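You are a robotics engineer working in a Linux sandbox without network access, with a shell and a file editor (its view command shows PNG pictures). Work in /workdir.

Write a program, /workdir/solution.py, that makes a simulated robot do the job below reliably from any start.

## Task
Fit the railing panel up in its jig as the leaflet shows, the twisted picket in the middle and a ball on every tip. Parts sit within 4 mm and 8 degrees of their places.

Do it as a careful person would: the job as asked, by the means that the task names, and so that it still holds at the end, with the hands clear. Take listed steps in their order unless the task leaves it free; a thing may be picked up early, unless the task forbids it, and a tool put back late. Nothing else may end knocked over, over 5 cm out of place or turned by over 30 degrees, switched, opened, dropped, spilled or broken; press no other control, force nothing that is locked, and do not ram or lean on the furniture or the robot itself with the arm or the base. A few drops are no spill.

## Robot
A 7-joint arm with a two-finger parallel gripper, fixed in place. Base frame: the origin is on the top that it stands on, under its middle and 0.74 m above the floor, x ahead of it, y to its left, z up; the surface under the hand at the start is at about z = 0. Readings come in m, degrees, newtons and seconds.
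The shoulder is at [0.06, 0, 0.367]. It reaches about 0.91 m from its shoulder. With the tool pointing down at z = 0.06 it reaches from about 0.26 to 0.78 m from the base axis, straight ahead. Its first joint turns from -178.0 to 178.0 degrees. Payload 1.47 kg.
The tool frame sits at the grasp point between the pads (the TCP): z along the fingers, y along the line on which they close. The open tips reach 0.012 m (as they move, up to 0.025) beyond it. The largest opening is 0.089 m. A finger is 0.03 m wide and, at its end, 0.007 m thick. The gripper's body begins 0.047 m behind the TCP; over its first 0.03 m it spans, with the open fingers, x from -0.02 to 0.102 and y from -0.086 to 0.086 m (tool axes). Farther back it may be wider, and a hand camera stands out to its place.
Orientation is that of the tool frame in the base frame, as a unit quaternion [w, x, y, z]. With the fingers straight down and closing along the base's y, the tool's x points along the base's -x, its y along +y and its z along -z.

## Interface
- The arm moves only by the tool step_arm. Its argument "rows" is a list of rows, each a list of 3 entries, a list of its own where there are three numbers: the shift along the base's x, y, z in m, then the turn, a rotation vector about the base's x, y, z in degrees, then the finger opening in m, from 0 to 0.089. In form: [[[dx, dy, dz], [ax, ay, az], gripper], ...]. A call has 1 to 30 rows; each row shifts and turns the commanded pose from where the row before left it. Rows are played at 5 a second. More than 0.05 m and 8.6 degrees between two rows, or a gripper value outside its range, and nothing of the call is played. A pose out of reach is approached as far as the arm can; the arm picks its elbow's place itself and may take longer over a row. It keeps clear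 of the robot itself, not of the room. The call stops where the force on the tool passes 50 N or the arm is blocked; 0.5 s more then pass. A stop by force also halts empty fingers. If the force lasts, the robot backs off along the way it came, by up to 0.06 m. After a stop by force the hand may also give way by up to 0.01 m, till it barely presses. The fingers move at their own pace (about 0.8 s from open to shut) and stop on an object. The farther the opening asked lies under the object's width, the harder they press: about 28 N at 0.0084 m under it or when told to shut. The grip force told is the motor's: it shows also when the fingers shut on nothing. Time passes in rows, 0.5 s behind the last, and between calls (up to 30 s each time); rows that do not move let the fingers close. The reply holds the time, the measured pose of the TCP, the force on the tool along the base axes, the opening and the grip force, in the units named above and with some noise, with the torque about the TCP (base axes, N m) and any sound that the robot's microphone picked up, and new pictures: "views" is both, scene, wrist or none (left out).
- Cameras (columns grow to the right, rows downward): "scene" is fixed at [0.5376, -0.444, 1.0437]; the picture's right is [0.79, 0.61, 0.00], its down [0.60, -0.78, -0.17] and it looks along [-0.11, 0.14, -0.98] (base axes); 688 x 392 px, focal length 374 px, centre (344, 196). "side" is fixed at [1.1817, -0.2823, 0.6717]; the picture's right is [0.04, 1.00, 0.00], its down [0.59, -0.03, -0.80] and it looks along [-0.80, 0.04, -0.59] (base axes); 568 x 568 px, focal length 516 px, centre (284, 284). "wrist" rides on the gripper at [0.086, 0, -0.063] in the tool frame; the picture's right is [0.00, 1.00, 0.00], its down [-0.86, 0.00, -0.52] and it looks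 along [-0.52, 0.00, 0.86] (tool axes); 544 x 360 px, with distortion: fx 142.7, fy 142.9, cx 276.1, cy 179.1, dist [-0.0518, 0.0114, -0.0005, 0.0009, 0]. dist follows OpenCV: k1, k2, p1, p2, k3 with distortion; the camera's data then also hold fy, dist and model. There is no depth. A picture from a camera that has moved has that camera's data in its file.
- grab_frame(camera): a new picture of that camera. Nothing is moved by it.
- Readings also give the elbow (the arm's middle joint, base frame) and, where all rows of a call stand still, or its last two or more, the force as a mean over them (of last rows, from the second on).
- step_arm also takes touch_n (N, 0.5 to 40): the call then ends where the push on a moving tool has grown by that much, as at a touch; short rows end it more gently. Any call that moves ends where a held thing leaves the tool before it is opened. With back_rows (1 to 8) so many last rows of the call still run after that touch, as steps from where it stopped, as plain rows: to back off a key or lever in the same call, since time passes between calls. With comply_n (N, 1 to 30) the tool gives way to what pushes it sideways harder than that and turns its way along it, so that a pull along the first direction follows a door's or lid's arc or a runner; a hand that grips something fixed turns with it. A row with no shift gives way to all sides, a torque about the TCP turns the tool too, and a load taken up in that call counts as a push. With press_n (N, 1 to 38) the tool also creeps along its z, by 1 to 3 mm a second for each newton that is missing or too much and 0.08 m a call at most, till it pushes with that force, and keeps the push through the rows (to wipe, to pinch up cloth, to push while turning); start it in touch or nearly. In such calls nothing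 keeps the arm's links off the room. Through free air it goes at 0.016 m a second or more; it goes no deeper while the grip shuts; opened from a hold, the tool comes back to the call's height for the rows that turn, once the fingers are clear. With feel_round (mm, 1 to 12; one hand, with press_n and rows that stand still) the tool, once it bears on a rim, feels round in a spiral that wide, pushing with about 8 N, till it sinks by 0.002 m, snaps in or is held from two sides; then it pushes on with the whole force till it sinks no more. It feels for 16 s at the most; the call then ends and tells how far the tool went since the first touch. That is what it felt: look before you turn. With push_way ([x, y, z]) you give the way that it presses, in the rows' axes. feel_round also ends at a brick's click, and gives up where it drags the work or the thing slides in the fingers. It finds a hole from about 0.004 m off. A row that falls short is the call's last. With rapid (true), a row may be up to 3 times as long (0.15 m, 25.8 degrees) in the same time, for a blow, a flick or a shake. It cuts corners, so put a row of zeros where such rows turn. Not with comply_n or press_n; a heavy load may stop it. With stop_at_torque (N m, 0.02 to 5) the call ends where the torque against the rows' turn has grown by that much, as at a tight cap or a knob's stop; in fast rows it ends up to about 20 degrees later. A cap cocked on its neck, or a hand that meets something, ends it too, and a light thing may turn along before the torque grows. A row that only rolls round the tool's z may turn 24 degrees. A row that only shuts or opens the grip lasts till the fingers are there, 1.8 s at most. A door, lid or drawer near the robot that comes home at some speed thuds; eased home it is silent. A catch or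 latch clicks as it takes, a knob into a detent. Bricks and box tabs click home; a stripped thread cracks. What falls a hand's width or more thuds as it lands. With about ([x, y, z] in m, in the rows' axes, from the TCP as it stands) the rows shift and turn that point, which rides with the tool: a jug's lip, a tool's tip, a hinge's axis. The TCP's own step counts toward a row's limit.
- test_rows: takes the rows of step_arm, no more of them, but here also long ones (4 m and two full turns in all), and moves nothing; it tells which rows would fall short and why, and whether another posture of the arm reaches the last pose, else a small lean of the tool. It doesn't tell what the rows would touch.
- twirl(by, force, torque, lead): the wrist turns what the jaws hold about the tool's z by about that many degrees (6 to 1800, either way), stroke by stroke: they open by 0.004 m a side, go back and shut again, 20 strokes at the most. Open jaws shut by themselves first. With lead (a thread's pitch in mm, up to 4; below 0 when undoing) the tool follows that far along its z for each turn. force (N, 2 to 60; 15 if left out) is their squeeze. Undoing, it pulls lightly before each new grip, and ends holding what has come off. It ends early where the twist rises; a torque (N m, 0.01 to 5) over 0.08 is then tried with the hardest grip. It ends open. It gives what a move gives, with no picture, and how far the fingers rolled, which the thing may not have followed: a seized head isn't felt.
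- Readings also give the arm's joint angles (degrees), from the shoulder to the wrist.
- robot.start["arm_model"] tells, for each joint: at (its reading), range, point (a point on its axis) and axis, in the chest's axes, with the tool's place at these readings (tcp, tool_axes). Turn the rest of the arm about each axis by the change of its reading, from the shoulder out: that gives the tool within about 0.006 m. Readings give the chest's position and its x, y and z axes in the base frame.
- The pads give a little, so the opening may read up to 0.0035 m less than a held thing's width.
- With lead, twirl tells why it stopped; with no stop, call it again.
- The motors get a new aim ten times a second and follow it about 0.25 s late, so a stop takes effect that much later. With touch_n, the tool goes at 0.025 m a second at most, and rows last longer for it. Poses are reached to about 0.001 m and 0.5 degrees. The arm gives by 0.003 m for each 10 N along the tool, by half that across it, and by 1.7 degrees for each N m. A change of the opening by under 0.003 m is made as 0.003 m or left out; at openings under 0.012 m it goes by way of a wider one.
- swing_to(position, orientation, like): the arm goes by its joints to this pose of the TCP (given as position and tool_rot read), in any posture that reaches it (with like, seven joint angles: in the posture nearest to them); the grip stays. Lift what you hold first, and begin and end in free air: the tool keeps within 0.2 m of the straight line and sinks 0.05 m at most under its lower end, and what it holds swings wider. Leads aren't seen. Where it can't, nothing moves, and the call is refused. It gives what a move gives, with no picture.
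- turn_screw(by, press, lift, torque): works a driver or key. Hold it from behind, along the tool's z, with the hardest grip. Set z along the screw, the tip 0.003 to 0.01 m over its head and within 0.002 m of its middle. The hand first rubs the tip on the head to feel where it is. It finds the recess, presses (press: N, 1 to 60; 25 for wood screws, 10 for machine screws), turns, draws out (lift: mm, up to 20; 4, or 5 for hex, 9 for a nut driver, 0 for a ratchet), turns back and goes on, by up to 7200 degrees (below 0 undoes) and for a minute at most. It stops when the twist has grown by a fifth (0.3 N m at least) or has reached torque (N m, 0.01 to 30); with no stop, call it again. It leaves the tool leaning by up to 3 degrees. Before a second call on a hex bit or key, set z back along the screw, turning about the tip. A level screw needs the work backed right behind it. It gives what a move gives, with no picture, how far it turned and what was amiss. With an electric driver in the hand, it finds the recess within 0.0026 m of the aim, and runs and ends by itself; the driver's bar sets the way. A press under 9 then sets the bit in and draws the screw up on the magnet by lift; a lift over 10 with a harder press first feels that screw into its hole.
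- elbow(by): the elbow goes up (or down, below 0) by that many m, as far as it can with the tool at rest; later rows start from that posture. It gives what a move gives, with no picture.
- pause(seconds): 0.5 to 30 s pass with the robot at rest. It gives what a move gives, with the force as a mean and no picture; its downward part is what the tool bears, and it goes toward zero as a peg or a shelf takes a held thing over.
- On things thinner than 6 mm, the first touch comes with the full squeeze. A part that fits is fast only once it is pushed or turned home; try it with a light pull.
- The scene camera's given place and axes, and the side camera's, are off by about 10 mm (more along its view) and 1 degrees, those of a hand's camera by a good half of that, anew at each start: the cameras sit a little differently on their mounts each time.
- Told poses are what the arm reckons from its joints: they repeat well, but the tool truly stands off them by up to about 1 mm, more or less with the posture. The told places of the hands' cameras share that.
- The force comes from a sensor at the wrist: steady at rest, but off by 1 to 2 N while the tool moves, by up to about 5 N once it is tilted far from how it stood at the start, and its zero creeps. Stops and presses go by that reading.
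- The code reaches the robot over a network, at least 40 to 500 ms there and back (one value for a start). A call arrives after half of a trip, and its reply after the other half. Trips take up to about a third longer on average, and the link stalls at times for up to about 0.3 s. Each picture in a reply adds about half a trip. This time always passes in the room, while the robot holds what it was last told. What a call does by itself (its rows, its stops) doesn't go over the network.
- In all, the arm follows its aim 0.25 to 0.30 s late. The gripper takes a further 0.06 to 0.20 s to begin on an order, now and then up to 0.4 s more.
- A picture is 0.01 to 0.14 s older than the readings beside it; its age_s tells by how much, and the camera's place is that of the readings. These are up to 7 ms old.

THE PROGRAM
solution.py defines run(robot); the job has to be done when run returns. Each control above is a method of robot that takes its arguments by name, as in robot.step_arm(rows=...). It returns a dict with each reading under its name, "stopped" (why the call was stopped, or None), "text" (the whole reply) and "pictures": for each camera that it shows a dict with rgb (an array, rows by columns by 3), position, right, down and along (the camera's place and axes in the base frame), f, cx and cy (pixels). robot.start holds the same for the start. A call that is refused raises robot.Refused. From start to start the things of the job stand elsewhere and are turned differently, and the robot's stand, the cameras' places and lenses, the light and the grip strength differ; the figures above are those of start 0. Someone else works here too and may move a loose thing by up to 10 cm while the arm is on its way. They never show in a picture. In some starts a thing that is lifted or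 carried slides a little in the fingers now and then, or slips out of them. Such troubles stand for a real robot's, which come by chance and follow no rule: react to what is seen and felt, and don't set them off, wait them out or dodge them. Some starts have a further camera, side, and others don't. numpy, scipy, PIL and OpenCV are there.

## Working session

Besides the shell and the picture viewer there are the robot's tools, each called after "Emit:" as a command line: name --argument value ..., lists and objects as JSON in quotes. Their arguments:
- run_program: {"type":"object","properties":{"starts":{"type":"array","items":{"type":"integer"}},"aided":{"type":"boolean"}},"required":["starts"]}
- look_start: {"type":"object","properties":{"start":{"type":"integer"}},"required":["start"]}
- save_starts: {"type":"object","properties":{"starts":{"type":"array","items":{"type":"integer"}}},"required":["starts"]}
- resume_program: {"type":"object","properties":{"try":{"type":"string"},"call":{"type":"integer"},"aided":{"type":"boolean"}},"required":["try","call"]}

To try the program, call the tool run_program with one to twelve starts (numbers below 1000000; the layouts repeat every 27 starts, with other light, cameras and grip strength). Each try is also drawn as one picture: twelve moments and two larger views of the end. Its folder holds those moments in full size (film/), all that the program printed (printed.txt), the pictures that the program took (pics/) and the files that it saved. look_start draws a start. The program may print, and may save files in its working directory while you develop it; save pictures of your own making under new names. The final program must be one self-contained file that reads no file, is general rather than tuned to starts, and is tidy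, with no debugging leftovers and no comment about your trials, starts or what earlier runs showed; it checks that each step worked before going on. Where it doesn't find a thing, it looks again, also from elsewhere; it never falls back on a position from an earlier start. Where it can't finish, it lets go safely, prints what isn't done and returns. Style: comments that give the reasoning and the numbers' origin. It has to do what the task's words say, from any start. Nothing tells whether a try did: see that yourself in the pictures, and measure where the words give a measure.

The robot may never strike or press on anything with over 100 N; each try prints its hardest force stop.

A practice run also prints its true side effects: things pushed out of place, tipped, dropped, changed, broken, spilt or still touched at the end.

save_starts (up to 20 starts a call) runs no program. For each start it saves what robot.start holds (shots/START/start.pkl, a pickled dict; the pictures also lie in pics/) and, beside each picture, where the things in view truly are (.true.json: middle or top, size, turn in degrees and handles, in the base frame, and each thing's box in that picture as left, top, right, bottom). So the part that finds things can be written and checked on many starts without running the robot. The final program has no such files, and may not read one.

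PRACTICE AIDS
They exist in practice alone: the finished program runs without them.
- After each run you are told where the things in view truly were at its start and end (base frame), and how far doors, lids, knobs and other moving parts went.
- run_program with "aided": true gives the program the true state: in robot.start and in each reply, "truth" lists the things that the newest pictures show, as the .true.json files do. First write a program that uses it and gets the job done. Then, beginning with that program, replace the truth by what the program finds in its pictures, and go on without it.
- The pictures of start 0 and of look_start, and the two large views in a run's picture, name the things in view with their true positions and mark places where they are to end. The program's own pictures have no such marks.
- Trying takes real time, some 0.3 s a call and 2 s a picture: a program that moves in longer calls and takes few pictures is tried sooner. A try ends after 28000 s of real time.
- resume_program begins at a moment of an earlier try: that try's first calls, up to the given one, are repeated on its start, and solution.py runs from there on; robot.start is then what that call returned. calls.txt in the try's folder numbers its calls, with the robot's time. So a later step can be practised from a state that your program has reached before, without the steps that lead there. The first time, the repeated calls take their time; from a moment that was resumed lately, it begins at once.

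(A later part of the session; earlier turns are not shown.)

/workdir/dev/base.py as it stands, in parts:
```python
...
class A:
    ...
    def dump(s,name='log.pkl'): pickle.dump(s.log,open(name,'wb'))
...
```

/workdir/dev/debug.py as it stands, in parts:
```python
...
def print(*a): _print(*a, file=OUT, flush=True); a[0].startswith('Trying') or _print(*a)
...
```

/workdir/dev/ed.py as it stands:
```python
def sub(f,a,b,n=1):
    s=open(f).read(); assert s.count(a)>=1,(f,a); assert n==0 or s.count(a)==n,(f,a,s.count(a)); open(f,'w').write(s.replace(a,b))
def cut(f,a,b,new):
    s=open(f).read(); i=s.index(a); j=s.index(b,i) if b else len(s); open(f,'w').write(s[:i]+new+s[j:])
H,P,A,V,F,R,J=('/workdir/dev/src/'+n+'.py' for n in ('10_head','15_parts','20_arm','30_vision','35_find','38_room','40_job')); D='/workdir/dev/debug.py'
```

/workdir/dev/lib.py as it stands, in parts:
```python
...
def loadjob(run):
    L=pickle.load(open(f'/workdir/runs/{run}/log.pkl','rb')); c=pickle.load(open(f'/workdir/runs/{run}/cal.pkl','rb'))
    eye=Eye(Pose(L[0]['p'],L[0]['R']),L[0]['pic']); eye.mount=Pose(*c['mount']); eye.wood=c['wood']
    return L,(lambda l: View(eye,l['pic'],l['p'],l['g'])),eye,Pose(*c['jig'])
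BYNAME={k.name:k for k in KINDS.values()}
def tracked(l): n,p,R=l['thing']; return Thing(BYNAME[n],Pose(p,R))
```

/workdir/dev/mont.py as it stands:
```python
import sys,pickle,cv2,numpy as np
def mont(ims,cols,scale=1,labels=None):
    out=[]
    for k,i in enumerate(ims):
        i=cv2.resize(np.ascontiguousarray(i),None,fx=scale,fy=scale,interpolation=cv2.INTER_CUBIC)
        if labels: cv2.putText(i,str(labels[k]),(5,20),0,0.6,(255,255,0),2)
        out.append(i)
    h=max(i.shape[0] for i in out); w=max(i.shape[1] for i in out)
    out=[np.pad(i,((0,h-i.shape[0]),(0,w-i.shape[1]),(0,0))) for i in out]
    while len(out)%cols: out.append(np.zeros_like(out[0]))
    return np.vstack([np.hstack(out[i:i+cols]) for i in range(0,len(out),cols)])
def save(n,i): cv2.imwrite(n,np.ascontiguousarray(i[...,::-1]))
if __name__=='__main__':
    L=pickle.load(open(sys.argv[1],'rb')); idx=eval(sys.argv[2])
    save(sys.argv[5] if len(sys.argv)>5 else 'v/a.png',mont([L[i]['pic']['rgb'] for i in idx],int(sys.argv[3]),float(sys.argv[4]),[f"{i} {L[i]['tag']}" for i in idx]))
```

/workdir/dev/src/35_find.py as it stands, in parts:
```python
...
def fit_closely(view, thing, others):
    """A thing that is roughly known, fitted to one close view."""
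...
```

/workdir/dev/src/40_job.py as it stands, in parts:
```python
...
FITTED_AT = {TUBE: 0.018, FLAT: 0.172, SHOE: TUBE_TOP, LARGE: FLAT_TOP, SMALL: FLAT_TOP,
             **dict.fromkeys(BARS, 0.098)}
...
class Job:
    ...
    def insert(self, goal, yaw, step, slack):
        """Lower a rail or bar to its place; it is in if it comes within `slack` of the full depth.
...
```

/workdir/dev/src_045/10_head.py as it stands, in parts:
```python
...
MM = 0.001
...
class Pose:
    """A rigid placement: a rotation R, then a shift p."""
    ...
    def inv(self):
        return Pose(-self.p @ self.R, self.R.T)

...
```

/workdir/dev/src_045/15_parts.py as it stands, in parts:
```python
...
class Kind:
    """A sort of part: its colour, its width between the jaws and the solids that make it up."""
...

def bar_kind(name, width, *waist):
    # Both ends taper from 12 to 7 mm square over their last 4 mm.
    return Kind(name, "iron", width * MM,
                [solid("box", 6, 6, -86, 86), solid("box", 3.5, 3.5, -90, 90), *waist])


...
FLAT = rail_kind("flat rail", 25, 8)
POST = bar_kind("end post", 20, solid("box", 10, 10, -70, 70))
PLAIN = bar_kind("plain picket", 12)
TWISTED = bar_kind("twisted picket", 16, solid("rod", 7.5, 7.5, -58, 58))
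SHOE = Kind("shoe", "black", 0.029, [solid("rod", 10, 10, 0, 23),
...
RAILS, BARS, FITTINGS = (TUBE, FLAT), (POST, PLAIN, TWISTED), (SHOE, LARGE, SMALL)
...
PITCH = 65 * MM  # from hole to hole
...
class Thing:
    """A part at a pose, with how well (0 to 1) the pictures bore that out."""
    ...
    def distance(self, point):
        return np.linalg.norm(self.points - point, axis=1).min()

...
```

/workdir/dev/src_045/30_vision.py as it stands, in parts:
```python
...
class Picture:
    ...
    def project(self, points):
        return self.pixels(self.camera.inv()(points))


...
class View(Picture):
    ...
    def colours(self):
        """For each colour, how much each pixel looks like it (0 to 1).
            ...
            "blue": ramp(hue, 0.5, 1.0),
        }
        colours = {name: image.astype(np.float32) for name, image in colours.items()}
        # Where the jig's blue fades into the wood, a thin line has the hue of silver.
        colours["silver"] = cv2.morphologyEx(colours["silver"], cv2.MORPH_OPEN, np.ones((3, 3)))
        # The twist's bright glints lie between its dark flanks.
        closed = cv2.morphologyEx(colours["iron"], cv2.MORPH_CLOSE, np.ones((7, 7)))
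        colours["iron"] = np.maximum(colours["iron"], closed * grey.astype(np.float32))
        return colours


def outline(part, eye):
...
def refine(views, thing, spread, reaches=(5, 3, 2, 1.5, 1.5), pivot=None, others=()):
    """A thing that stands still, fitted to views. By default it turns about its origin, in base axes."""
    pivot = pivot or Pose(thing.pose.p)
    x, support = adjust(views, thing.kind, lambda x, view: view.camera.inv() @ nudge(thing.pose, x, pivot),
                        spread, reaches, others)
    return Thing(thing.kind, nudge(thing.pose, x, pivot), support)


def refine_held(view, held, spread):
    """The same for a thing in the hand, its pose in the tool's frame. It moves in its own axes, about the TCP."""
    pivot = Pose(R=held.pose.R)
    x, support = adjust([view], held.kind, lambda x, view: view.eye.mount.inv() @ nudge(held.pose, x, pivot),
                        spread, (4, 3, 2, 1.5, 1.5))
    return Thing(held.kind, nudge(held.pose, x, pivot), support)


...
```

```bash
cd /workdir; ls runs | tail -8; ls runs/051*; head -c 14000 runs/051*/dbg.txt
```

```text
048_start232
048_start233
049_start217
049_start219
049_start226
049_start230
050_start226
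051_start226
cal.pkl
calls.txt
dbg.txt
film
film.png
joints.txt
log.pkl
pics
printed.txt
solution.py
[c1 v-1] LEAFLET [421. -33. 133.] 13.0
[c20 v7] ROUND 29s kept 0 of 0; missing 0; plain[ 170 -273  96] 0.87; end p[ 169 -374  99] 0.85; twist[ 169 -222  96] 0.73; plain[ 169 -173  97] 0.71; end p[ 566 -192  91] 0.84; flat [ 471 -422  17] 0.80; tube [ 429 -265  25](z0.82 h-0) 0.58; shoe[ 550 -365  12] 1.00; shoe[ 672 -383  12] 1.00; small[ 678 -136  30] 1.00; small[ 654 -212  30] 1.00; small[ 751 -177  30] 1.00; large[ 677 -294  36] 0.95; large[ 570 -161  36] 0.85
[c20 v7] FETCH t=380 tube [ 429 -265  25](z0.82 h-0) 0.58 cost 12 [ 429 -265   42] y180 l0
[c24 v8]    track 0.61 holes 0.38 roll -36 d [0.2 0.4 0.2] err[-0.3  0.5  0.3] tilt 33
[c25 v9]    track 0.62 holes 0.38 roll -35 d [-0.  -0.   0.4] err[-0.4  0.5  0.7] tilt 33
[c27 v10]    track 0.67 holes 0.49 roll -33 d [-0.  -0.1  0.8] err[-0.4  0.3  1.6] tilt 33
[c28 v10]    width 36.0
[c32 v10]    set_down  dz 40.7 [ 369 -343   75] y180 l0
[c34 v10]    set_down  dz -0.1 [ 369 -344   34] y180 l0
[c36 v10] LAID 0s tube [ 369 -352  10] 1.00
[c36 v10] FETCH t=440 tube [ 369 -352  10] 1.00 cost 4 [ 369 -352   25] y180 l0
[c39 v11]    track 0.84 holes 0.76 roll 0 d [0.1 1.7 0. ] err[-0.9  0.8  0. ] tilt 0
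[c40 v12]    track 0.75 holes 0.65 roll 0 d [ 0.2 -0.1  0. ] err[-0.8  0.6  0. ] tilt 0
[c42 v13]    track 0.64 holes 0.61 roll -13 d [ 0.6 -1.5  4.1] err[-0.1 -0.8  4.1] tilt 0
[c43 v13]    width 30.0
[c47 v14]    held 0.79 d [ 0.2  0.  -1.9] [0.  0.  0.2] err[0.1 0.7 1.5] tilt 0
[c49 v14]    insert (0, 0) dz 1.1 [ 429 -264   32] y180 l0
Trying again: test reseat
[c55 v15]    inplace 0.67 tube rail [ 0.6 -1.1  0.2]
[c60 v15]    PROUD -1.4 True
[c64 v15]    PROUD -1.8 True
[c83 v23] ROUND 1s kept 13 of 13; missing 0; 
[c83 v23] FETCH t=535 large[ 570 -161  36] 0.85 cost 185 [ 568 -163   38] y224 l-20
[c83 v23] FETCH t=535 small[ 654 -212  30] 1.08 cost 0 [ 654 -212   30] y162 l0
[c88 v24]    track 1.00  d [ 1.  -0.3 -0. ] err[-0.3  0.2  1.6] tilt 0
[c89 v25]    track 0.96  d [-0.3  0.1 -0. ] err[-0.7  0.3  1.6] tilt 0
[c91 v26]    track 0.83  d [-0.7 -0.1 -0.1] err[-1.4  0.2  1.5] tilt 0
[c92 v26]    width 24.0
[c95 v26]    set_down  dz 40.7 [ 689 -224   70] y150 l-0
[c97 v26]    set_down  dz 0.3 [ 690 -224   30] y150 l-0
[c99 v26] LAID 0s small[ 689 -224  30] 1.00
[c99 v26] FETCH t=567 large[ 570 -161  36] 0.85 cost 185 [ 568 -163   38] y224 l-20
[c99 v26] FETCH t=567 small[ 678 -136  30] 1.07 cost 0 [ 678 -136   30] y169 l0
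[c102 v27]    track 1.00  d [ 0.8 -0.8 -0. ] err[-0.3  0.3  1.5] tilt 0
[c103 v28]    track 1.00  d [-0.3  0.1 -0. ] err[-0.6  0.4  1.5] tilt 0
[c105 v29]    track 0.89  d [-1.  -0.  -0.2] err[-1.5  0.4  1.3] tilt 0
[c106 v29]    width 23.6
[c109 v29]    set_down  dz 40.1 [ 709 -124   70] y180 l-0
[c111 v29]    set_down  dz 0.2 [ 709 -124   30] y180 l-0
[c113 v29] LAID 0s small[ 709 -124  30] 1.00
[c113 v29] FETCH t=595 large[ 570 -161  36] 0.85 cost 185 [ 568 -163   38] y224 l-20
[c113 v29] RAKE [ 561 -162   82] y240 l-20
[c116 v30]    track 0.92  d [ 1.4  0.2 -0. ] err[-0.   1.2  1.7] tilt 0
[c117 v31]    track 0.80  d [-0.1 -0.6 -0. ] err[-0.1  0.7  1.7] tilt 0
[c143 v39] ROUND 20s kept 11 of 12; missing 1; large[ 598 -177  19](z0.17 h-29) 0.89
[c143 v39]    UNSEEN end post [0.558, -0.275, 0.038] -21.0 90
[c143 v39] FETCH t=658 large[ 598 -177  19](z0.17 h-29) 0.89 cost 1 [ 598 -177   25] y151 l0
[c148 v40]    track 1.09  d [-0.1 -0.4 -0.1] err[-2.5  0.7  0.9] tilt 80
[c149 v41]    track 1.07  d [ 1.3  0.1 -0.1] err[-1.3  0.5  0.8] tilt 80
Trying again: the fingers met something beside the large ball
[c171 v49] ROUND 19s kept 11 of 11; missing 0; end p[ 532 -198  10](z0.00 h177) 0.90; large[ 607 -136  20](z0.17 h-1) 0.95
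[c171 v49] FETCH t=736 large[ 607 -136  20](z0.17 h-1) 0.95 cost 11 [ 607 -136   26] y149 l0
[c176 v50]    track 1.10  d [ 0.2 -0.8 -0.1] err[-2.3  1.   1. ] tilt 79
[c177 v51]    track 1.07  d [ 0.8 -0.3 -0.1] err[-1.5  0.8  0.9] tilt 79
[c179 v52]    track 0.47  d [-0.2  0.3 -0. ] err[-1.8  1.1  0.9] tilt 79
[c180 v52]    width 35.6
[c184 v52]    set_down  dz 40.1 [ 468 -363   65] y30 l-2
[c186 v52]    set_down  dz 0.3 [ 469 -364   26] y30 l-2
[c188 v52] LAID 14s large[ 469 -364  19](z0.17 h-150) 1.00
[c188 v52] FETCH t=803 large[ 469 -364  19](z0.17 h-150) 1.00 cost 0 [ 469 -363   27] y210 l55
[c192 v53]    track 1.17  d [-0.5  0.4  0. ] err[-1.8  1.1  0.3] tilt 79
[c193 v54]    track 1.16  d [ 0.3 -1.5  0.1] err[-1.5 -0.4  0.5] tilt 79
[c195 v55]    track 1.05  d [ 0.3 -0.8  0.3] err[-1.3 -1.1  0.8] tilt 79
[c196 v55]    width 35.6
[c201 v55]    set_down  dz 40.5 [ 453 -477   77] y240 l-25
[c203 v55]    set_down  dz 0.7 [ 454 -476   37] y240 l-25
[c205 v55] LAID 0s large[ 449 -484  35] 1.00
[c205 v55] FETCH t=839 end p[ 169 -374  99] 0.92 cost 0 [ 169 -374  165] y360 l0
[c209 v56]    track 0.90  d [ 0.8 -0.3 -0.5] err[-0.1  0.1  0.4] tilt 0
[c210 v57]    track 0.88  d [ 2.1 -0.1 -0.8] err[1.1 0.2 0.2] tilt 0
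[c212 v58]    track 0.71  d [ 2.5  0.3 -0.2] err[1.5 0.6 0.7] tilt 0
[c213 v58]    width 20.0
[c218 v59]    held 0.70 d [-1.8  0.  -0.1] [ 0.4  0.4 -0. ] err[0.7 0.3 0.6] tilt 0
[c220 v59]    fit_bar  dz -0.3 [ 544 -264  184] y360 l-1
[c224 v59]    insert (0, 0) dz -0.0 [ 558 -264  165] y360 l-0
[c229 v60]    inplace 0.48 end post [-0.1 -0.  -0.1]
[c229 v60] FETCH t=892 end p[ 532 -198  10](z0.00 h177) 0.90 cost 19 [ 529 -198   36] y177 l8
[c233 v61]    track 0.89  d [-0.4 -0.1  0. ] err[-0.8  0.7  0. ] tilt 90
[c234 v62]    track 0.89  d [-0.4  0.   0. ] err[-1.1  0.7  0. ] tilt 90
[c236 v63]    track 0.77  d [-0.9 -0.1  0. ] err[-2.   0.6  0. ] tilt 90
[c237 v63]    width 20.0
[c241 v63]    set_down  dz 40.7 [ 327 -366   78] y210 l8
[c243 v63]    set_down  dz -1.0 [ 327 -365   36] y210 l8
[c245 v63] LAID 3s end p[ 329 -363  11](z-0.00 h-150) 1.00
[c245 v63] FETCH t=926 end p[ 329 -363  11](z-0.00 h-150) 1.00 cost 0 [ 260 -403   28] y210 l55
[c249 v64]    track 0.82  d [-0.9  0.3  0. ] err[-1.9  0.9  0.8] tilt 90
[c250 v65]    track 0.85  d [0.5 0.2 0. ] err[-1.4  1.1  0.8] tilt 90
[c252 v66]    track 0.80  d [ 0.4 -0.   0. ] err[-1.   1.   0.8] tilt 90
[c253 v66]    width 20.0
[c267 v67]    held 0.61 d [-4.7  0.   2.5] [ 0.1 -2.4 -0.1] err[-0.3 -0.2  1.1] tilt 3
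[c269 v67]    fit_bar  dz -0.1 [ 314 -282  200] y90 l-33
[c272 v67]    insert (0, 0) dz 0.4 [ 300 -283  180] y90 l-33
[c277 v68]    inplace 0.55 end post [ 0.   0.5 -0.5]
[c277 v68] FETCH t=982 plain[ 169 -173  97] 0.76 cost 62 [ 170 -173  163] y360 l42
[c280 v69]    track 0.93  d [ 1.  -1.2 -0. ] err[0.3 0.1 2.9] tilt 0
[c281 v70]    track 0.96  d [ 1.3 -1.4 -0.2] err[ 0.6 -0.2  2.8] tilt 0
[c286 v71]    track 0.91  d [ 1.6 -1.4 -0.4] err[ 0.9 -0.1  2.6] tilt 0
[c287 v71]    width 12.0
[c291 v72]    held 0.96 d [-1.4  0.  -1.1] [ 0.2 -0.3  0.1] err[1.2 0.3 2.8] tilt 1
[c293 v72]    fit_bar  dz 1.9 [ 377 -264  188] y360 l42
[c296 v72]    insert (0, 0) dz 1.9 [ 363 -264  168] y360 l42
[c301 v73]    inplace 0.56 plain picket [ 0.2  1.2 -0. ]
[c301 v73] FETCH t=1030 twist[ 169 -222  96] 0.81 cost 34 [ 170 -223  170] y360 l28
[c304 v74]    track 0.55  d [-9.4 -1.4  0. ] err[-10.5   0.2   2. ] tilt 0
[c305 v75]    track 0.48  d [-7.4 -1.1 -0. ] err[-8.5  0.5  1.9] tilt 0
[c309 v76]    track 0.53  d [ 1.7 -0.5  0.1] err[0.6 1.1 2. ] tilt 0
[c310 v76]    width 12.0
[c315 v77]    held 0.92 d [-1.2  0.  -0.7] [ 0.2 -0.9  0. ] err[1.  0.4 3.9] tilt 0
[c316 v77] STOP step_arm stopped in row 2: the held thing left the tool; the commanded pose is now the measured one
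Trying again: stopped in row 2: the held thing left the tool; the commanded pose is now the measured one
[c321 v78]    NOT IN PLACE 0.09 twisted picket [ 0.   0.2 -0. ]
[c324 v79]    NOT IN PLACE 0.13 twisted picket [-0.2  0.7  0. ]
[c328 v80]    NOT IN PLACE 0.10 twisted picket [0.3 0.1 0.2]
[c346 v88] ROUND 12s kept 9 of 9; missing 0; plain[537 -88 39](z0.03 h13) 0.52
[c346 v88]    UNSEEN twisted picket [0.494, -0.31, 0.028] -129.0 104
[c346 v88] FETCH t=1113 plain[ 170 -273  96] 0.92 cost 8 [ 170 -273  162] y360 l8
[c349 v89]    track 0.92  d [ 0.8 -1.1 -0. ] err[ 0.4 -0.1  1.7] tilt 0
[c350 v90]    track 0.87  d [ 1.2 -0.8 -0.2] err[0.9 0.1 1.5] tilt 0
[c352 v91]    track 0.68  d [ 0.6 -0.3 -0.1] err[0.3 0.6 1.5] tilt 0
[c353 v91]    width 12.0
[c358 v92]    held 0.82 d [-2.   0.  -0.3] [ 0.3 -1.   0.1] err[1.9 0.4 1.1] tilt 0
[c360 v92]    fit_bar  dz 19.8 [ 480 -264  205] y360 l9
[c364 v93]    held 0.77 d [-1.1 -0.  -0.2] [ 0.1 -0.8 -0. ] err[  2.1   0.7 -18. ] tilt 1
[c366 v93]    fit_bar  dz -0.5 [ 479 -264  205] y0 l10
[c369 v93]    insert (0, 0) dz 0.7 [ 495 -264  186] y360 l9
[c374 v94]    NOT IN PLACE 0.11 plain picket [0.4 1.  0.2]
[c377 v95]    NOT IN PLACE 0.13 plain picket [0.6 0.4 0. ]
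[c381 v96]    NOT IN PLACE 0.09 plain picket [ 0.2 -0.3 -0.1]
Trying again: the plain picket is not in its place
[c386 v97]    NOT IN PLACE 0.07 plain picket [0.2 0.8 0.2]
[c389 v98]    NOT IN PLACE 0.13 plain picket [0.8 0.3 0. ]
[c393 v99]    NOT IN PLACE 0.11 plain picket [-0.   0.   0.1]
[c413 v107] ROUND 12s kept 9 of 9; missing 0; plain[534 -75 54](z-0.00 h13) 0.47
[c413 v107]    UNSEEN plain picket [0.523, -0.264, 0.108] 0.0 20
[c413 v107]    UNSEEN twisted picket [0.491, -0.314, 0.027] -128.0 103
[c413 v107] FETCH t=1246 plain[534 -75 54](z-0.00 h13) 0.47 cost 166 [539 -73  78] y193 l-20
[c413 v107] RAKE [580 -63  87] y283 l50
[c419 v108]    track 0.77  d [ 0.4 -2.9  0.1] err[ 11.7 186.4 -53.8] tilt 20
[c420 v109]    track 0.76  d [ 0.3  0.  -1.3] err[ 11.9 186.4 -55. ] tilt 20
[c426 v109] LEAFLET [420. -29. 133.] 14.0
[c448 v117] ROUND 11s kept 8 of 9; missing 1; plain[536 -79 34](z-0.01 h15) 0.52
[c448 v117]    UNSEEN plain picket [0.523, -0.264, 0.108] 0.0 19
[c448 v117]    UNSEEN twisted picket [0.491, -0.314, 0.027] -128.0 103
[c448 v117] FETCH t=1328 plain[536 -79 34](z-0.01 h15) 0.52 cost inf None
[c448 v117] RAKE [581 -66  66] y285 l50
[c454 v118]    track 0.51  d [ 1.1 -2.6  1.7] err[ 14.2 182.5 -72.5] tilt 19
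[c455 v119]    track 0.50  d [0.8 0.2 0. ] err[ 15.1 182.7 -72.5] tilt 19
[c458 v119] LEAFLET [418. -24. 133.] 15.0
[c479 v127] ROUND 11s kept 8 of 8; missing 1; plain[533 -68 60](z0.01 h14) 0.49
[c479 v127]    UNSEEN plain picket [0.522, -0.265, 0.109] 0.0 19
[c479 v127]    UNSEEN twisted picket [0.491, -0.314, 0.027] -128.0 103
[c479 v127] FETCH t=1404 plain[533 -68 60](z0.01 h14) 0.49 cost 79 [567 -59  84] y194 l-20
[c479 v127] RAKE [561 -44  95] y104 l-20
[c483 v128]    track 0.47  d [-0.3 -0.2 -1.2] err[ 10.6 197.3 -50.1] tilt 19
[c484 v129]    track 0.48  d [-1.1 -0.3  0.2] err[  9.5 197.  -49.9] tilt 19
[c490 v129] LEAFLET [417. -18. 133.] 16.0
[c512 v137] ROUND 11s kept 8 of 8; missing 1; plain[535 -65 35](z-0.02 h16) 0.50
[c512 v137]    UNSEEN plain picket [0.522, -0.265, 0.109] 0.0 19
[c512 v137]    UNSEEN twisted picket [0.491, -0.314, 0.027] -128.0 103
[c512 v137] FETCH t=1479 plain[535 -65 35](z-0.02 h16) 0.50 cost inf None
[c512 v137] RAKE [533 -81  66] y106 l0
[c517 v138]    track 0.52  d [-0.1 -2.3  2.3] err[ 13.2 197.8 -71.2] tilt 19
[c518 v139]    track 0.49  d [ 0.4  0.  -0.1] err[ 13.6 197.8 -71.3] tilt 19
[c522 v139] LEAFLET [416. -18. 133.] 16.0
[c523 v139] LEAFLET [415.  -6. 133.] 18.0
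[c543 v147] ROUND 11s kept 8 of 8; missing 0; twist[536 -41 25](z0.04 h17) 0.49; plain[536 -52 42](z0.04 h17) 0.48
[c543 v147]    UNSEEN plain picket [0.522, -0.265, 0.109] 0.0 19
[c543 v147]    UNSEEN twisted picket [0.491, -0.314, 0.027] -128.0 103
[c543 v147] FETCH t=1554 twist[536 -41 25](z0.04 h17) 0.49 cost inf None
Trying again: the twisted picket is out of reach
[c548 v148]    NOT IN PLACE 0.07 plain picket [0.4 0.7 0.2]
[c551 v149]    NOT IN PLACE 0.13 plain picket [0.7 0.1 0. ]
[c555 v150]    NOT IN PLACE 0.16 plain picket [-1.2 -0.4 -0.2]
[c573 v158] ROUND 11s kept 8 of 9; missing 1; plain[535 -55 42](z0.00 h18) 0.47
[c573 v158]    UNSEEN plain picket [0.522, -0.265, 0.109] 0.0 19
[c573 v158]    UNSEEN twisted picket [0.491, -0.314, 0.027] -128.0 103
[c573 v158] FETCH t=1619 plain[535 -55 42](z0.00 h18) 0.47 cost inf None
[c573 v158] RAKE [579 -40  76] y288 l50
[c578 v159]    track 0.51  d [0.3 1.6 2. ] err[ 13.3 211.4 -64.6] tilt 19
[c579 v160]    track 0.48  d [-0.   2.  -0.3] err[ 13.3 213.4 -65. ] tilt 19
[c582 v160] LEAFLET [415.  -5. 133.] 18.0
[c583 v160] TEXT step_arm the forearm leant on something, up to 37 N
[c584 v160] TEXT step_arm the forearm leant on something, up to 37 N
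[c604 v168] ROUND 18s kept 7 of 8; missing 2; plain[535 -48 38](z-0.00 h18) 0.43
[c604 v168]    UNSEEN plain picket [0.53, -0.286, 0.103] 2.0 30
[c604 v168]    UNSEEN twisted picket [0.491, -0.314, 0.027] -128.0 103
[c604 v168]    UNSEEN large ball finial [0.449, -0.486, 0.026] 113.0 0
[c604 v168] FETCH t=1696 plain[535 -48 38](z-0.00 h18) 0.43 cost inf None
[c604 v168] RAKE [572 -52  68] y108 l0
[c609 v169]    track 0.52  d [ 0.3 -0.4  0.6] err[  5.8 237.9 -64.6] tilt 30
[c610 v170]    track 0.49  d [-0.4 -0.9 -0. ] err[  5.4 237.1 -64.7] tilt 30
[c615 v170] LEAFLET [415.  -4. 133.] 18.0
[c616 v170] LEAFLET [413.   5. 133.] 21.0
[c636 v178] ROUND 19s kept 7 of 7; missing 1; plain[535 -30 32](z0.00 h20) 0.45; large[ 447 -486  35] 0.75
[c636 v178]    UNSEEN plain picket [0.53, -0.286, 0.103] 2.0 30
[c636 v178]    UNSEEN twisted picket [0.491, -0.314, 0.027] -128.0 103
[c636 v178] FETCH t=1783 plain[535 -30 32](z0.00 h20) 0.45 cost inf None
[c636 v178] RAKE [534 -46  63] y110 l0
[c641 v179]    track 0.48  d [ 2.2 -0.5 -0.9] err[  7.4 255.7 -71.6] tilt 30
[c642 v180]    track 0.44  d [0.1 1.3 0.1] err[  7.4 256.9 -71.6] tilt 30
[c647 v180] LEAFLET [410.  20. 133.] 23.0
[c667 v188] ROUND 11s kept 8 of 8; missing 1; plain[533 -16 40](z0.01 h23) 0.51
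[c667 v188]    UNSEEN plain picket [0.531, -0.286, 0.103] 2.0 30
[c667 v188]    UNSEEN twisted picket [0.491, -0.314, 0.027] -128.0 103
[c667 v188] FETCH t=1865 plain[533 -16 40](z0.01 h23) 0.51 cost inf None
[c667 v188] RAKE [576   3  73] y293 l50
[c672 v189]    track 0.50  d [ 1.   0.9 -0.2] err[  3.  270.8 -63.4] tilt 30
[c673 v190]    track 0.48  d [-0.   1.3  0
```

```bash
cd /workdir; cat dev/lib.py; cat dev/t64.py; cat dev/t66.py; cat dev/fin.py
```

```text
import glob,pickle,sys,time
sys.path.insert(0,'/workdir/dev')
from mont import mont,save
for f in sorted(glob.glob('/workdir/dev/src/*.py')): exec(compile(open(f).read(),f,'exec'))
np.set_printoptions(suppress=True,linewidth=170,precision=1)
KINDS={'tube':TUBE,'flat':FLAT,'post':POST,'plain':PLAIN,'twisted':TWISTED,'shoe':SHOE,'large':LARGE,'small':SMALL}
def truth(l):
    out=[]
    for t in l['truth']:
        for k,K in KINDS.items():
            if k in t['name']:
                c=np.array(t['centre'],float)
                if K in(SHOE,LARGE,SMALL) and t['tilt']<20: c[2]-=t['size'][2]/2
                th=Thing(K,Pose(c,turn(EZ,t['yaw']))); th.t=t; out.append(th)
    return out
def loadrun(run,cal=True):
    L=pickle.load(open(f'/workdir/runs/{run}/log.pkl','rb')); eye=Eye(Pose(L[0]['p'],L[0]['R']),L[0]['pic'])
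    mk=lambda l: View(eye,l['pic'],l['p'],l['g'])
    v=mk(L[0]); jig=blue_plates(v)[0][1]; eye.wood=wood_colour(v,jig); j0=jig
    if cal: jig,s=calibrate([mk(l) for l in L if l['tag'] in('survey','cal')][:11],jig); print(run,'jig',j0.p*1000,jig.p*1000,'%.2f'%heading(jig.R[:,0]),'mount',(eye.mount.p-eye.told.p)*1000,rotvec(eye.mount.R@eye.told.R.T)*10,'sup %.2f'%s)
    return L,mk,eye,jig
def draw(v,things,sc=3,held=False,box=None,r=2):
    im=cv2.resize(np.clip(v.data['rgb']*(170/v.eye.wood.max())*(0.6+0.4*v.clear[...,None]),0,255).astype(np.uint8),None,fx=sc,fy=sc,interpolation=cv2.INTER_CUBIC); al=[]
    for t in things:
        P,uv,n=silhouette(v,t.kind,(v.eye.mount if held else v.camera).inv()@t.pose); al.append(uv)
        for a in uv: cv2.circle(im,tuple(((a+.5)*sc-.5).round().astype(int)),1,(0,255,0),-1)
    if box=='auto':
        c=np.clip(v.pixels((v.eye.mount if held else v.camera).inv()(things[0].middle)),40,[500,320]).astype(int); box=(c[0]-40,c[1]-40,c[0]+40,c[1]+40)
    return im[box[1]*sc:box[3]*sc,box[0]*sc:box[2]*sc] if box else im
RUNS=['018_start1','018_start9','021_start20','021_start12','021_start5','021_start23']
def loadjob(run):
    L=pickle.load(open(f'/workdir/runs/{run}/log.pkl','rb')); c=pickle.load(open(f'/workdir/runs/{run}/cal.pkl','rb'))
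    eye=Eye(Pose(L[0]['p'],L[0]['R']),L[0]['pic']); eye.mount=Pose(*c['mount']); eye.wood=c['wood']
    return L,(lambda l: View(eye,l['pic'],l['p'],l['g'])),eye,Pose(*c['jig'])
BYNAME={k.name:k for k in KINDS.values()}
def tracked(l): n,p,R=l['thing']; return Thing(BYNAME[n],Pose(p,R))
# 049_start226: the rolled tube and the standing post
from fin import *
import lib
L=pickle.load(open('/tmp/l226.pkl','rb')); c=pickle.load(open('/workdir/runs/049_start226/cal.pkl','rb'))
J=Job(Rb); eye=J.eye=Eye(Pose(L[0]['p'],L[0]['R']),L[0]['pic']); eye.mount=Pose(*c['mount']); eye.wood=c['wood']; J.jig=Pose(*c['jig']); J.jig_views=[]; J.first_clutter=np.zeros((400,510)); J.arm.rise=lambda *a:None
mk=lambda i: View(eye,L[i]['pic'],L[i]['p'],L[i]['g'])
_fl=fit_long
def spy(*a):
    t=_fl(*a); print('      cand',d(t)); return t
lib.__dict__['fit_long']=spy
def rnd(i):
    J.look_from=lambda *a:[mk(j) for j in range(i,i+8)]; J.look_round(); print('; '.join(d(t) for t in J.loose if t.kind not in FITTINGS))
rnd(18); t=[t for t in J.loose if t.kind is TUBE][0]; c_,p=J.choose_grip(t); print('grip',c_,ps(p))
J.fitted={STEPS[0]}; J.loose=[]; rnd(50); t=J.find(POST); c_,p=J.choose_grip(t); print(d(t),'grip',c_,ps(p))
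# bars perched on the tube: ghosts and true cases
from lib import *
import os,lib
_r=refine; S=[]
def spy(*a,**k):
    t=_r(*a,**k); S.append(t); return t
lib.__dict__['refine']=spy
for run in sorted(os.listdir('/workdir/runs')):
    if run[:3]<'037' or run=='049_start226' or not os.path.exists(f'/workdir/runs/{run}/cal.pkl'): continue
    L,mk,eye,jig=loadjob(run); i=0; out=[]
    while i<len(L)-3:
        if all(l['tag']=='inspect' and l['fitted']==L[i]['fitted'] for l in L[i:i+3]) and 2<=len(L[i]['fitted'])<=6:
            hole=round(jig.inv()(L[i]['p'])[0]/PITCH); T=lambda n,h:Thing(BYNAME[n],jig@Pose([PITCH*h,0,FITTED_AT[BYNAME[n]]]))
            me=[T(n,h) for n,h in L[i]['fitted'] if h==hole and BYNAME[n] in BARS]; others=[T(n,h) for n,h in L[i]['fitted'] if h!=hole and BYNAME[n] in BARS]
            if me:
                S.clear(); perched([mk(l) for l in L[i:i+3]],me[0],others); b=max(S,key=lambda t:t.score)
                tr=[t.t['centre'] for t in truth(L[i]) if t.kind in BARS and np.linalg.norm(np.array(t.t['centre'])-me[0].middle)<.04]
                out.append('%.2f%s'%(b.score,(np.round(b.middle*1000),tr) if tr or b.score>.33 else ''))
            i+=3
        else: i+=1
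    if out: print(run,' '.join(out),flush=True)
    del L
# load a final-build run from its saved pictures
from lib import *
import json
class Rb:
    start=pickle.load(open('/workdir/shots/0/start.pkl','rb'))
ps=lambda p:'%s y%.0f l%.0f'%(np.round(p.p*1000).astype(int),(heading(p.R[:,1])-90)%360,np.degrees(np.arcsin(p.R[2,0]))) if p else None
def d(t): return '%s%s%s %.2f' % (t.kind.name[:5], np.round(t.middle * 1000).astype(int), '' if t.upright else '(z%.2f h%.0f)' % (t.pose.R[2, 2],heading(t.axis)), t.score)
def loadfin(run):
    fs=sorted(glob.glob(f'/workdir/runs/{run}/pics/*_wrist.json'),key=lambda f:int(f.split('/')[-1].split('_')[0])); num=[int(f.split('/')[-1].split('_')[0]) for f in fs]
    J=Job(Rb); eye=J.eye
    def mk(i,g=.089):
        p=json.load(open(fs[i])); p['rgb']=cv2.imread(fs[i][:-5]+'.png')[...,::-1].copy(); return View(eye,p,(told_pose(p)@eye.told.inv()).p,g)
    k=int(num[0]==0); v=mk(k); J.jig=blue_plates(v)[0][1]; vs=[mk(i) for i in range(k+1,k+6)]; eye.wood=wood_colour(vs[0],J.jig); J.jig,s=calibrate(vs,J.jig); J.jig_views=vs
    J.arm.rise=lambda *a:None
    def rnd(i,credit=0):
        J.look_from=lambda *a:[mk(j) for j in range(i,i+8)]; J.look_round(credit)
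    return J,mk,num,rnd,k+6
```

```bash
cd /workdir/dev; export OMP_NUM_THREADS=1; cat mont.py; cat > t67.py <<'E'
from lib import *
L,mk,eye,jig=loadjob('051_start226')
pickle.dump(L[:118],open('/tmp/l051.pkl','wb'))
ims=[]
for i in (78,81,82,83,84,85):
    v=mk(L[i]); c=v.project(np.array([0.494,-0.31,0.028])).astype(int); print(i,c)
    x0,y0=np.clip(c-[75,60],0,[544-150,360-120])
    a=cv2.resize(np.clip(v.data['rgb']*(170/eye.wood.max()),0,255).astype(np.uint8)[y0:y0+120,x0:x0+150],None,fx=3,fy=3,interpolation=cv2.INTER_CUBIC)
    b=cv2.resize((255*v.colours['iron'][y0:y0+120,x0:x0+150]).astype(np.uint8),None,fx=3,fy=3,interpolation=cv2.INTER_NEAREST)
    ims+= [a,np.dstack([b]*3)]
im=np.vstack([np.hstack(ims[k:k+4]) for k in (0,4,8)])
cv2.imwrite('/tmp/a.png',im[...,::-1])
print([t for t in L[82]['truth'] if 'twist' in t['name']])
E
python3 t67.py
```

```text
import sys,pickle,cv2,numpy as np
def mont(ims,cols,scale=1,labels=None):
    out=[]
    for k,i in enumerate(ims):
        i=cv2.resize(np.ascontiguousarray(i),None,fx=scale,fy=scale,interpolation=cv2.INTER_CUBIC)
        if labels: cv2.putText(i,str(labels[k]),(5,20),0,0.6,(255,255,0),2)
        out.append(i)
    h=max(i.shape[0] for i in out); w=max(i.shape[1] for i in out)
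    out=[np.pad(i,((0,h-i.shape[0]),(0,w-i.shape[1]),(0,0))) for i in out]
    while len(out)%cols: out.append(np.zeros_like(out[0]))
    return np.vstack([np.hstack(out[i:i+cols]) for i in range(0,len(out),cols)])
def save(n,i): cv2.imwrite(n,np.ascontiguousarray(i[...,::-1]))
if __name__=='__main__':
    L=pickle.load(open(sys.argv[1],'rb')); idx=eval(sys.argv[2])
    save(sys.argv[5] if len(sys.argv)>5 else 'v/a.png',mont([L[i]['pic']['rgb'] for i in idx],int(sys.argv[3]),float(sys.argv[4]),[f"{i} {L[i]['tag']}" for i in idx]))
78 [240 113]
81 [261 162]
82 [307 234]
83 [234 235]
84 [361 145]
85 [248 162]
[{'name': 'twisted picket', 'centre': [0.494, -0.31, 0.028], 'size': [0.016, 0.016, 0.18], 'yaw': -129.0, 'tilt': 104, 'foot_top_z': [-0.003, 0.059]}]
```

View /tmp/a.png

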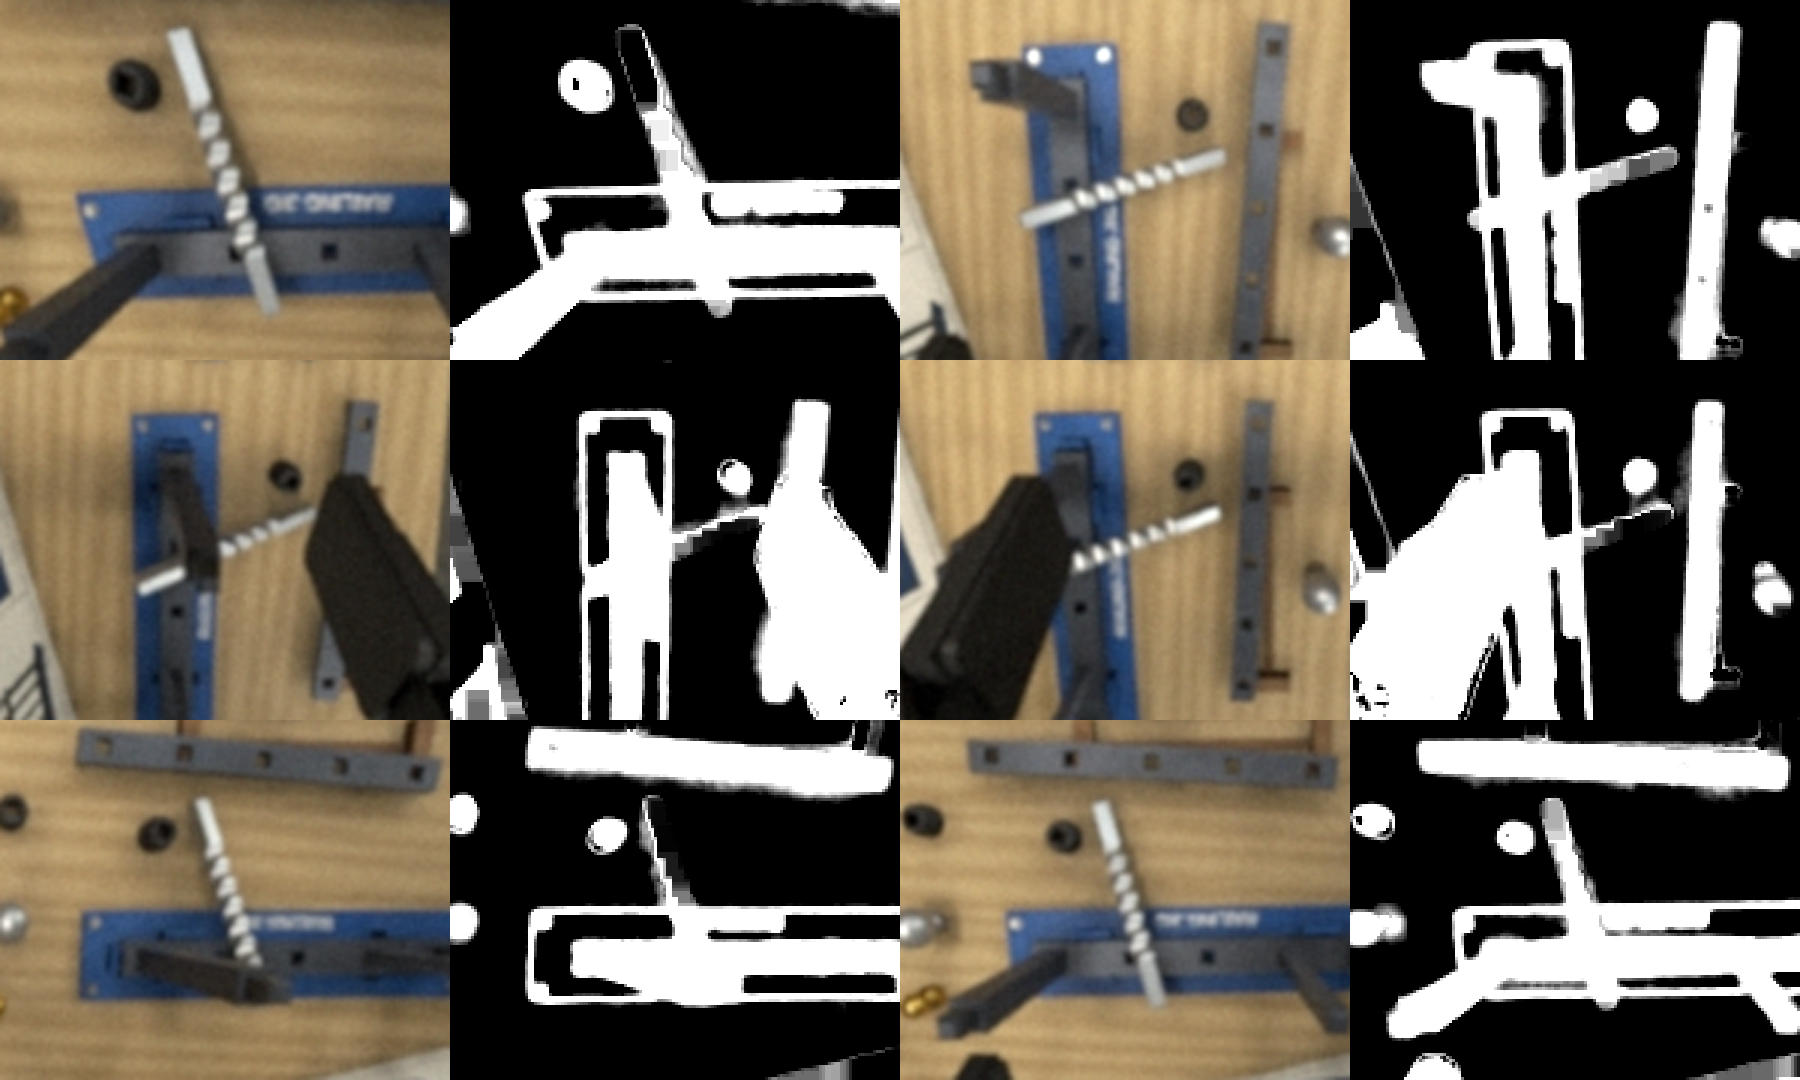

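```bash
cd /workdir/dev; export OMP_NUM_THREADS=1; cp -r src src_051; cat > /tmp/e.py <<'E'
import sys; sys.path.insert(0,'/workdir/dev')
from ed import *
sub(P,'''def bar_kind(name, width, *waist):
    # Both ends taper from 12 to 7 mm square over their last 4 mm.
    return Kind(name, "iron", width * MM,''','''def bar_kind(name, colour, width, *waist):
    # Both ends taper from 12 to 7 mm square over their last 4 mm.
    return Kind(name, colour, width * MM,''')
sub(P,'bar_kind("end post", 20','bar_kind("end post", "iron", 20')
sub(P,'bar_kind("plain picket", 12','bar_kind("plain picket", "iron", 12')
sub(P,'bar_kind("twisted picket", 16','bar_kind("twisted picket", "bright iron", 16')
sub(V,'''        return colours

''','''        # Lying down, that picket mirrors the lamps and may outshine the paper.
        colours["bright iron"] = np.maximum(colours["iron"], grey.astype(np.float32))
        return colours

''')
E
python3 /tmp/e.py; cat > t68.py <<'E'
# twisted picket: iron against bright iron, in all logged close views
from lib import *
import os
for run in sorted(os.listdir('/workdir/runs')):
    if run[:3]<'037' or run in('049_start226',) or not os.path.exists(f'/workdir/runs/{run}/cal.pkl'): continue
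    L,mk,eye,jig=loadjob(run); out=[]
    for i,l in enumerate(L):
        r=[]
        for col in ('iron','bright iron'):
            TWISTED.colour=col
            if l.get('thing') and l['thing'][0]==TWISTED.name:
                t=tracked(l); v=mk(l); oth=[Thing(BYNAME[n],Pose(p,R)) for n,p,R in l['loose']]
                s=fit_closely(v,t,[o for o in oth if o.distance(t.middle)<.1]); r.append('%s%.2f/%.0f'%('T' if t.on_end else 'L',s.score,1000*np.linalg.norm(s.middle-t.middle)))
            elif l['tag']=='measure' and l['held'][0]==TWISTED.name:
                h=Thing(TWISTED,Pose(*l['held'][1:])); s=refine_held(mk(l),h,(1.5,.5,.5,.3,3,.5)); r.append('H%.2f/%.1f'%(s.score,1000*(s.middle-h.middle)[0]))
            elif l['tag']=='inspect' and len(l['fitted'])<=6 and (TWISTED.name,0) in l['fitted'] and abs(jig.inv()(l['p'])[0])<.02:
                T=lambda n,h:Thing(BYNAME[n],jig@Pose([PITCH*h,0,FITTED_AT[BYNAME[n]]]))
                s=refine([mk(l)],T(TWISTED.name,0),[1.5,1.5,1,.7,.7,0],(3,2,1.5),others=[T(n,h) for n,h in l['fitted'] if h and BYNAME[n] in BARS]); r.append('P%.2f'%s.score)
        if r: out.append('>'.join(r))
    if out: print(run,' '.join(out[:14]),flush=True)
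    del L
E
python3 t68.py
```

```text
037_start55 T0.62/6>T0.62/2 T0.87/4>T0.87/4 T0.80/3>T0.80/3 H0.73/-0.7>H0.73/-0.7 P0.64>P0.64
037_start58 T0.75/2>T0.74/2 T0.63/1>T0.63/1 T0.67/2>T0.67/2 H0.94/-0.1>H0.94/-0.1 P0.62>P0.62
037_start59 T0.82/3>T0.83/3 T0.71/8>T0.71/8 T0.66/3>T0.66/3 H0.69/0.0>H0.69/0.0 P0.63>P0.63
037_start60 T0.84/3>T0.83/3 T0.79/3>T0.79/3 T0.76/4>T0.76/4 H0.80/-1.7>H0.82/-1.7 P0.58>P0.58
037_start61 T0.90/1>T0.91/1 T0.83/2>T0.83/2 T0.72/2>T0.70/2 H0.60/-0.7>H0.60/-0.9 P0.57>P0.57
037_start62 T0.86/2>T0.87/3 T0.78/3>T0.78/3 T0.69/2>T0.69/2 H0.68/-1.0>H0.67/-1.0 P0.60>P0.60
037_start65 T0.61/2>T0.60/2 T0.62/5>T0.62/5 T0.46/4>T0.45/4 H0.64/-0.8>H0.64/-0.8 H0.63/0.2>H0.63/0.1 H0.63/1.7>H0.61/1.7 H0.56/5.5>H0.56/5.5 P0.13>P0.13 P0.14>P0.14 P0.09>P0.09 L0.45/2>L0.75/2 L0.39/1>L0.68/2 L0.38/3>L0.63/2 L0.55/2>L0.70/2
037_start66 T0.90/1>T0.91/1 T0.80/2>T0.80/2 T0.89/2>T0.87/2 H0.69/-0.9>H0.69/-0.9 P0.64>P0.64
038_start56 T0.91/2>T0.91/2 T0.94/2>T0.94/2 T0.85/1>T0.85/1 H0.90/-0.3>H0.90/-0.4 H0.73/-0.8>H0.72/-1.0 P0.57>P0.57 L0.79/2>L0.79/2 L0.77/3>L0.80/3 L0.81/4>L0.81/4 L0.82/2>L0.80/2 L0.70/2>L0.72/2 L0.00/4>L0.00/4 L0.35/5>L0.36/3 L0.59/1>L0.59/1
038_start67 T0.63/2>T0.64/2 T0.70/2>T0.70/2 T0.71/3>T0.71/3 H0.65/-0.5>H0.65/-0.5 P0.56>P0.56
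038_start69 T0.76/3>T0.75/3 T0.73/3>T0.73/3 T0.56/3>T0.54/3 H0.63/-0.6>H0.63/-0.6 P0.62>P0.62
038_start70 T0.79/2>T0.79/2 T0.81/2>T0.81/2 T0.74/2>T0.74/2 H0.76/1.5>H0.76/1.5 H0.76/-3.4>H0.76/-3.4 P0.63>P0.63
038_start71 T0.79/4>T0.79/4 T0.78/4>T0.73/2 T0.62/3>T0.63/2 H0.74/-1.4>H0.74/-1.4 P0.61>P0.61
038_start72 T0.96/2>T0.96/2 T0.97/3>T0.96/3 T0.91/2>T0.91/2 H0.57/-1.9>H0.57/-1.9 P0.61>P0.61
038_start73 T0.88/1>T0.88/1 T0.60/1>T0.60/1 T0.68/0>T0.68/0 H0.55/-0.7>H0.52/-0.8 P0.59>P0.59
038_start79 T0.95/2>T0.95/2 T0.89/1>T0.89/2 T0.85/1>T0.87/1 H0.87/0.8>H0.87/0.8 P0.61>P0.61
038_start80 T0.82/2>T0.82/2 T0.82/2>T0.82/2 T0.79/2>T0.77/2 H0.78/-0.8>H0.78/-0.8 P0.65>P0.65
039_start101 T0.78/1>T0.74/1 T0.78/2>T0.80/1 T0.73/2>T0.73/2 H0.76/-1.2>H0.76/-1.2 P0.59>P0.59
039_start102 T0.73/2>T0.73/2 T0.58/1>T0.58/1 T0.69/2>T0.69/2 H0.89/-0.3>H0.89/-0.3 P0.66>P0.66
039_start103 T0.81/2>T0.81/2 T0.78/2>T0.78/2 T0.77/3>T0.76/3 H0.73/-0.4>H0.73/-0.4 P0.61>P0.61
039_start83 T0.82/3>T0.82/3 T0.75/1>T0.75/1 T0.73/2>T0.73/2 H0.80/-1.3>H0.80/-1.3 P0.63>P0.63
039_start95 T0.63/3>T0.66/3 T0.71/3>T0.72/3 T0.59/2>T0.57/2 H0.58/-0.8>H0.58/-0.8 P0.51>P0.52
039_start97 T0.80/1>T0.80/1 T0.78/2>T0.82/2 T0.73/3>T0.73/3 H0.84/-1.2>H0.84/-1.2 P0.63>P0.63
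041_start110 T0.90/2>T0.88/2 T0.77/2>T0.78/2 T0.76/2>T0.75/2 H0.76/-0.6>H0.76/-0.6 P0.67>P0.67
041_start111 T0.80/1>T0.80/1 T0.78/1>T0.81/1 T0.74/2>T0.74/2 H0.67/-0.9>H0.67/-0.9 P0.54>P0.54
041_start122 T0.76/3>T0.74/3 T0.74/4>T0.76/4 T0.78/3>T0.78/3 H0.55/-0.6>H0.55/-0.6 P0.58>P0.58 L0.92/2>L0.93/2 L0.58/1>L0.61/1 L0.49/1>L0.48/1
041_start124 T0.65/6>T0.69/3 T0.71/6>T0.70/6 T0.71/3>T0.71/3 P0.11>P0.11 P0.17>P0.17 P0.15>P0.12 L0.55/2>L0.55/2 L0.55/2>L0.62/2 L0.40/2>L0.68/2 L0.41/1>L0.63/1 L0.38/1>L0.59/0 L0.49/2>L0.60/2 L0.45/3>L0.67/4 L0.44/1>L0.65/1
041_start129 T0.83/2>T0.83/2 T0.74/6>T0.74/6 T0.77/4>T0.77/4 H0.58/-1.0>H0.58/-1.0 P0.64>P0.64
041_start130 T0.81/3>T0.81/3 T0.74/2>T0.73/2 T0.80/3>T0.80/3 H0.72/-0.3>H0.72/-0.3 P0.57>P0.57
042_start128 T0.67/1>T0.67/1 T0.76/2>T0.79/1 T0.72/2>T0.71/2 H0.85/-0.6>H0.85/-0.6 P0.63>P0.63
042_start131 T0.55/2>T0.55/2 T0.51/2>T0.57/2 T0.68/1>T0.68/1 H0.76/0.0>H0.76/0.0 P0.57>P0.57
042_start138 T0.77/2>T0.77/2 T0.78/4>T0.75/4 T0.84/3>T0.84/3 H0.69/-0.8>H0.66/-0.8 P0.61>P0.61
042_start149 T0.77/2>T0.78/2 T0.81/2>T0.81/2 T0.69/2>T0.71/2 H0.68/-0.6>H0.68/-0.6 P0.60>P0.60
042_start151 T0.88/2>T0.88/2 T0.77/5>T0.79/5 T0.82/3>T0.82/3 H0.76/-0.5>H0.76/-0.5 P0.64>P0.64
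042_start157 T0.73/1>T0.72/1 T0.66/2>T0.64/2 T0.64/5>T0.64/5 H0.68/-1.2>H0.68/-1.2 P0.59>P0.59
045_start165 T0.78/3>T0.79/3 T0.75/3>T0.77/3 T0.73/2>T0.73/2 H0.77/-0.7>H0.77/-0.7 P0.58>P0.58
045_start169 T0.81/3>T0.77/3 T0.73/7>T0.74/6 T0.92/4>T0.92/4 H0.97/-1.4>H0.97/-1.4 P0.61>P0.61
045_start176 T0.72/2>T0.72/2 T0.78/2>T0.76/2 T0.81/2>T0.81/2 H0.77/0.3>H0.77/0.3 P0.59>P0.59
045_start178 T0.79/2>T0.82/2 T0.72/5>T0.78/3 T0.73/2>T0.75/2 H0.69/-1.0>H0.69/-1.0 P0.65>P0.65
045_start184 T0.62/8>T0.67/2 T0.68/2>T0.72/2 T0.80/3>T0.79/3 H0.71/-0.8>H0.71/-0.8 P0.50>P0.50
045_start203 T0.80/2>T0.79/2 T0.82/2>T0.84/3 T0.80/3>T0.80/3 H0.69/-1.0>H0.69/-1.0 P0.62>P0.62
049_start217 T0.82/2>T0.83/2 T0.65/1>T0.71/2 T0.65/2>T0.66/2 H0.94/-0.2>H0.94/-0.2 P0.64>P0.64
049_start219 T0.90/3>T0.90/2 T0.79/3>T0.78/3 T0.81/2>T0.81/2 H0.74/-0.7>H0.74/-0.7 P0.63>P0.63
049_start230 T0.68/3>T0.68/2 T0.66/2>T0.66/2 T0.82/2>T0.82/2 H0.44/-0.5>H0.44/-0.5 P0.61>P0.61
051_start226 T0.56/10>T0.54/9 T0.72/3>T0.73/3 T0.65/6>T0.65/6 H0.92/-1.2>H0.95/-1.3 P0.10>P0.10 P0.14>P0.14 P0.11>P0.11 L0.46/3>L0.43/2 L0.43/3>L0.43/3
```

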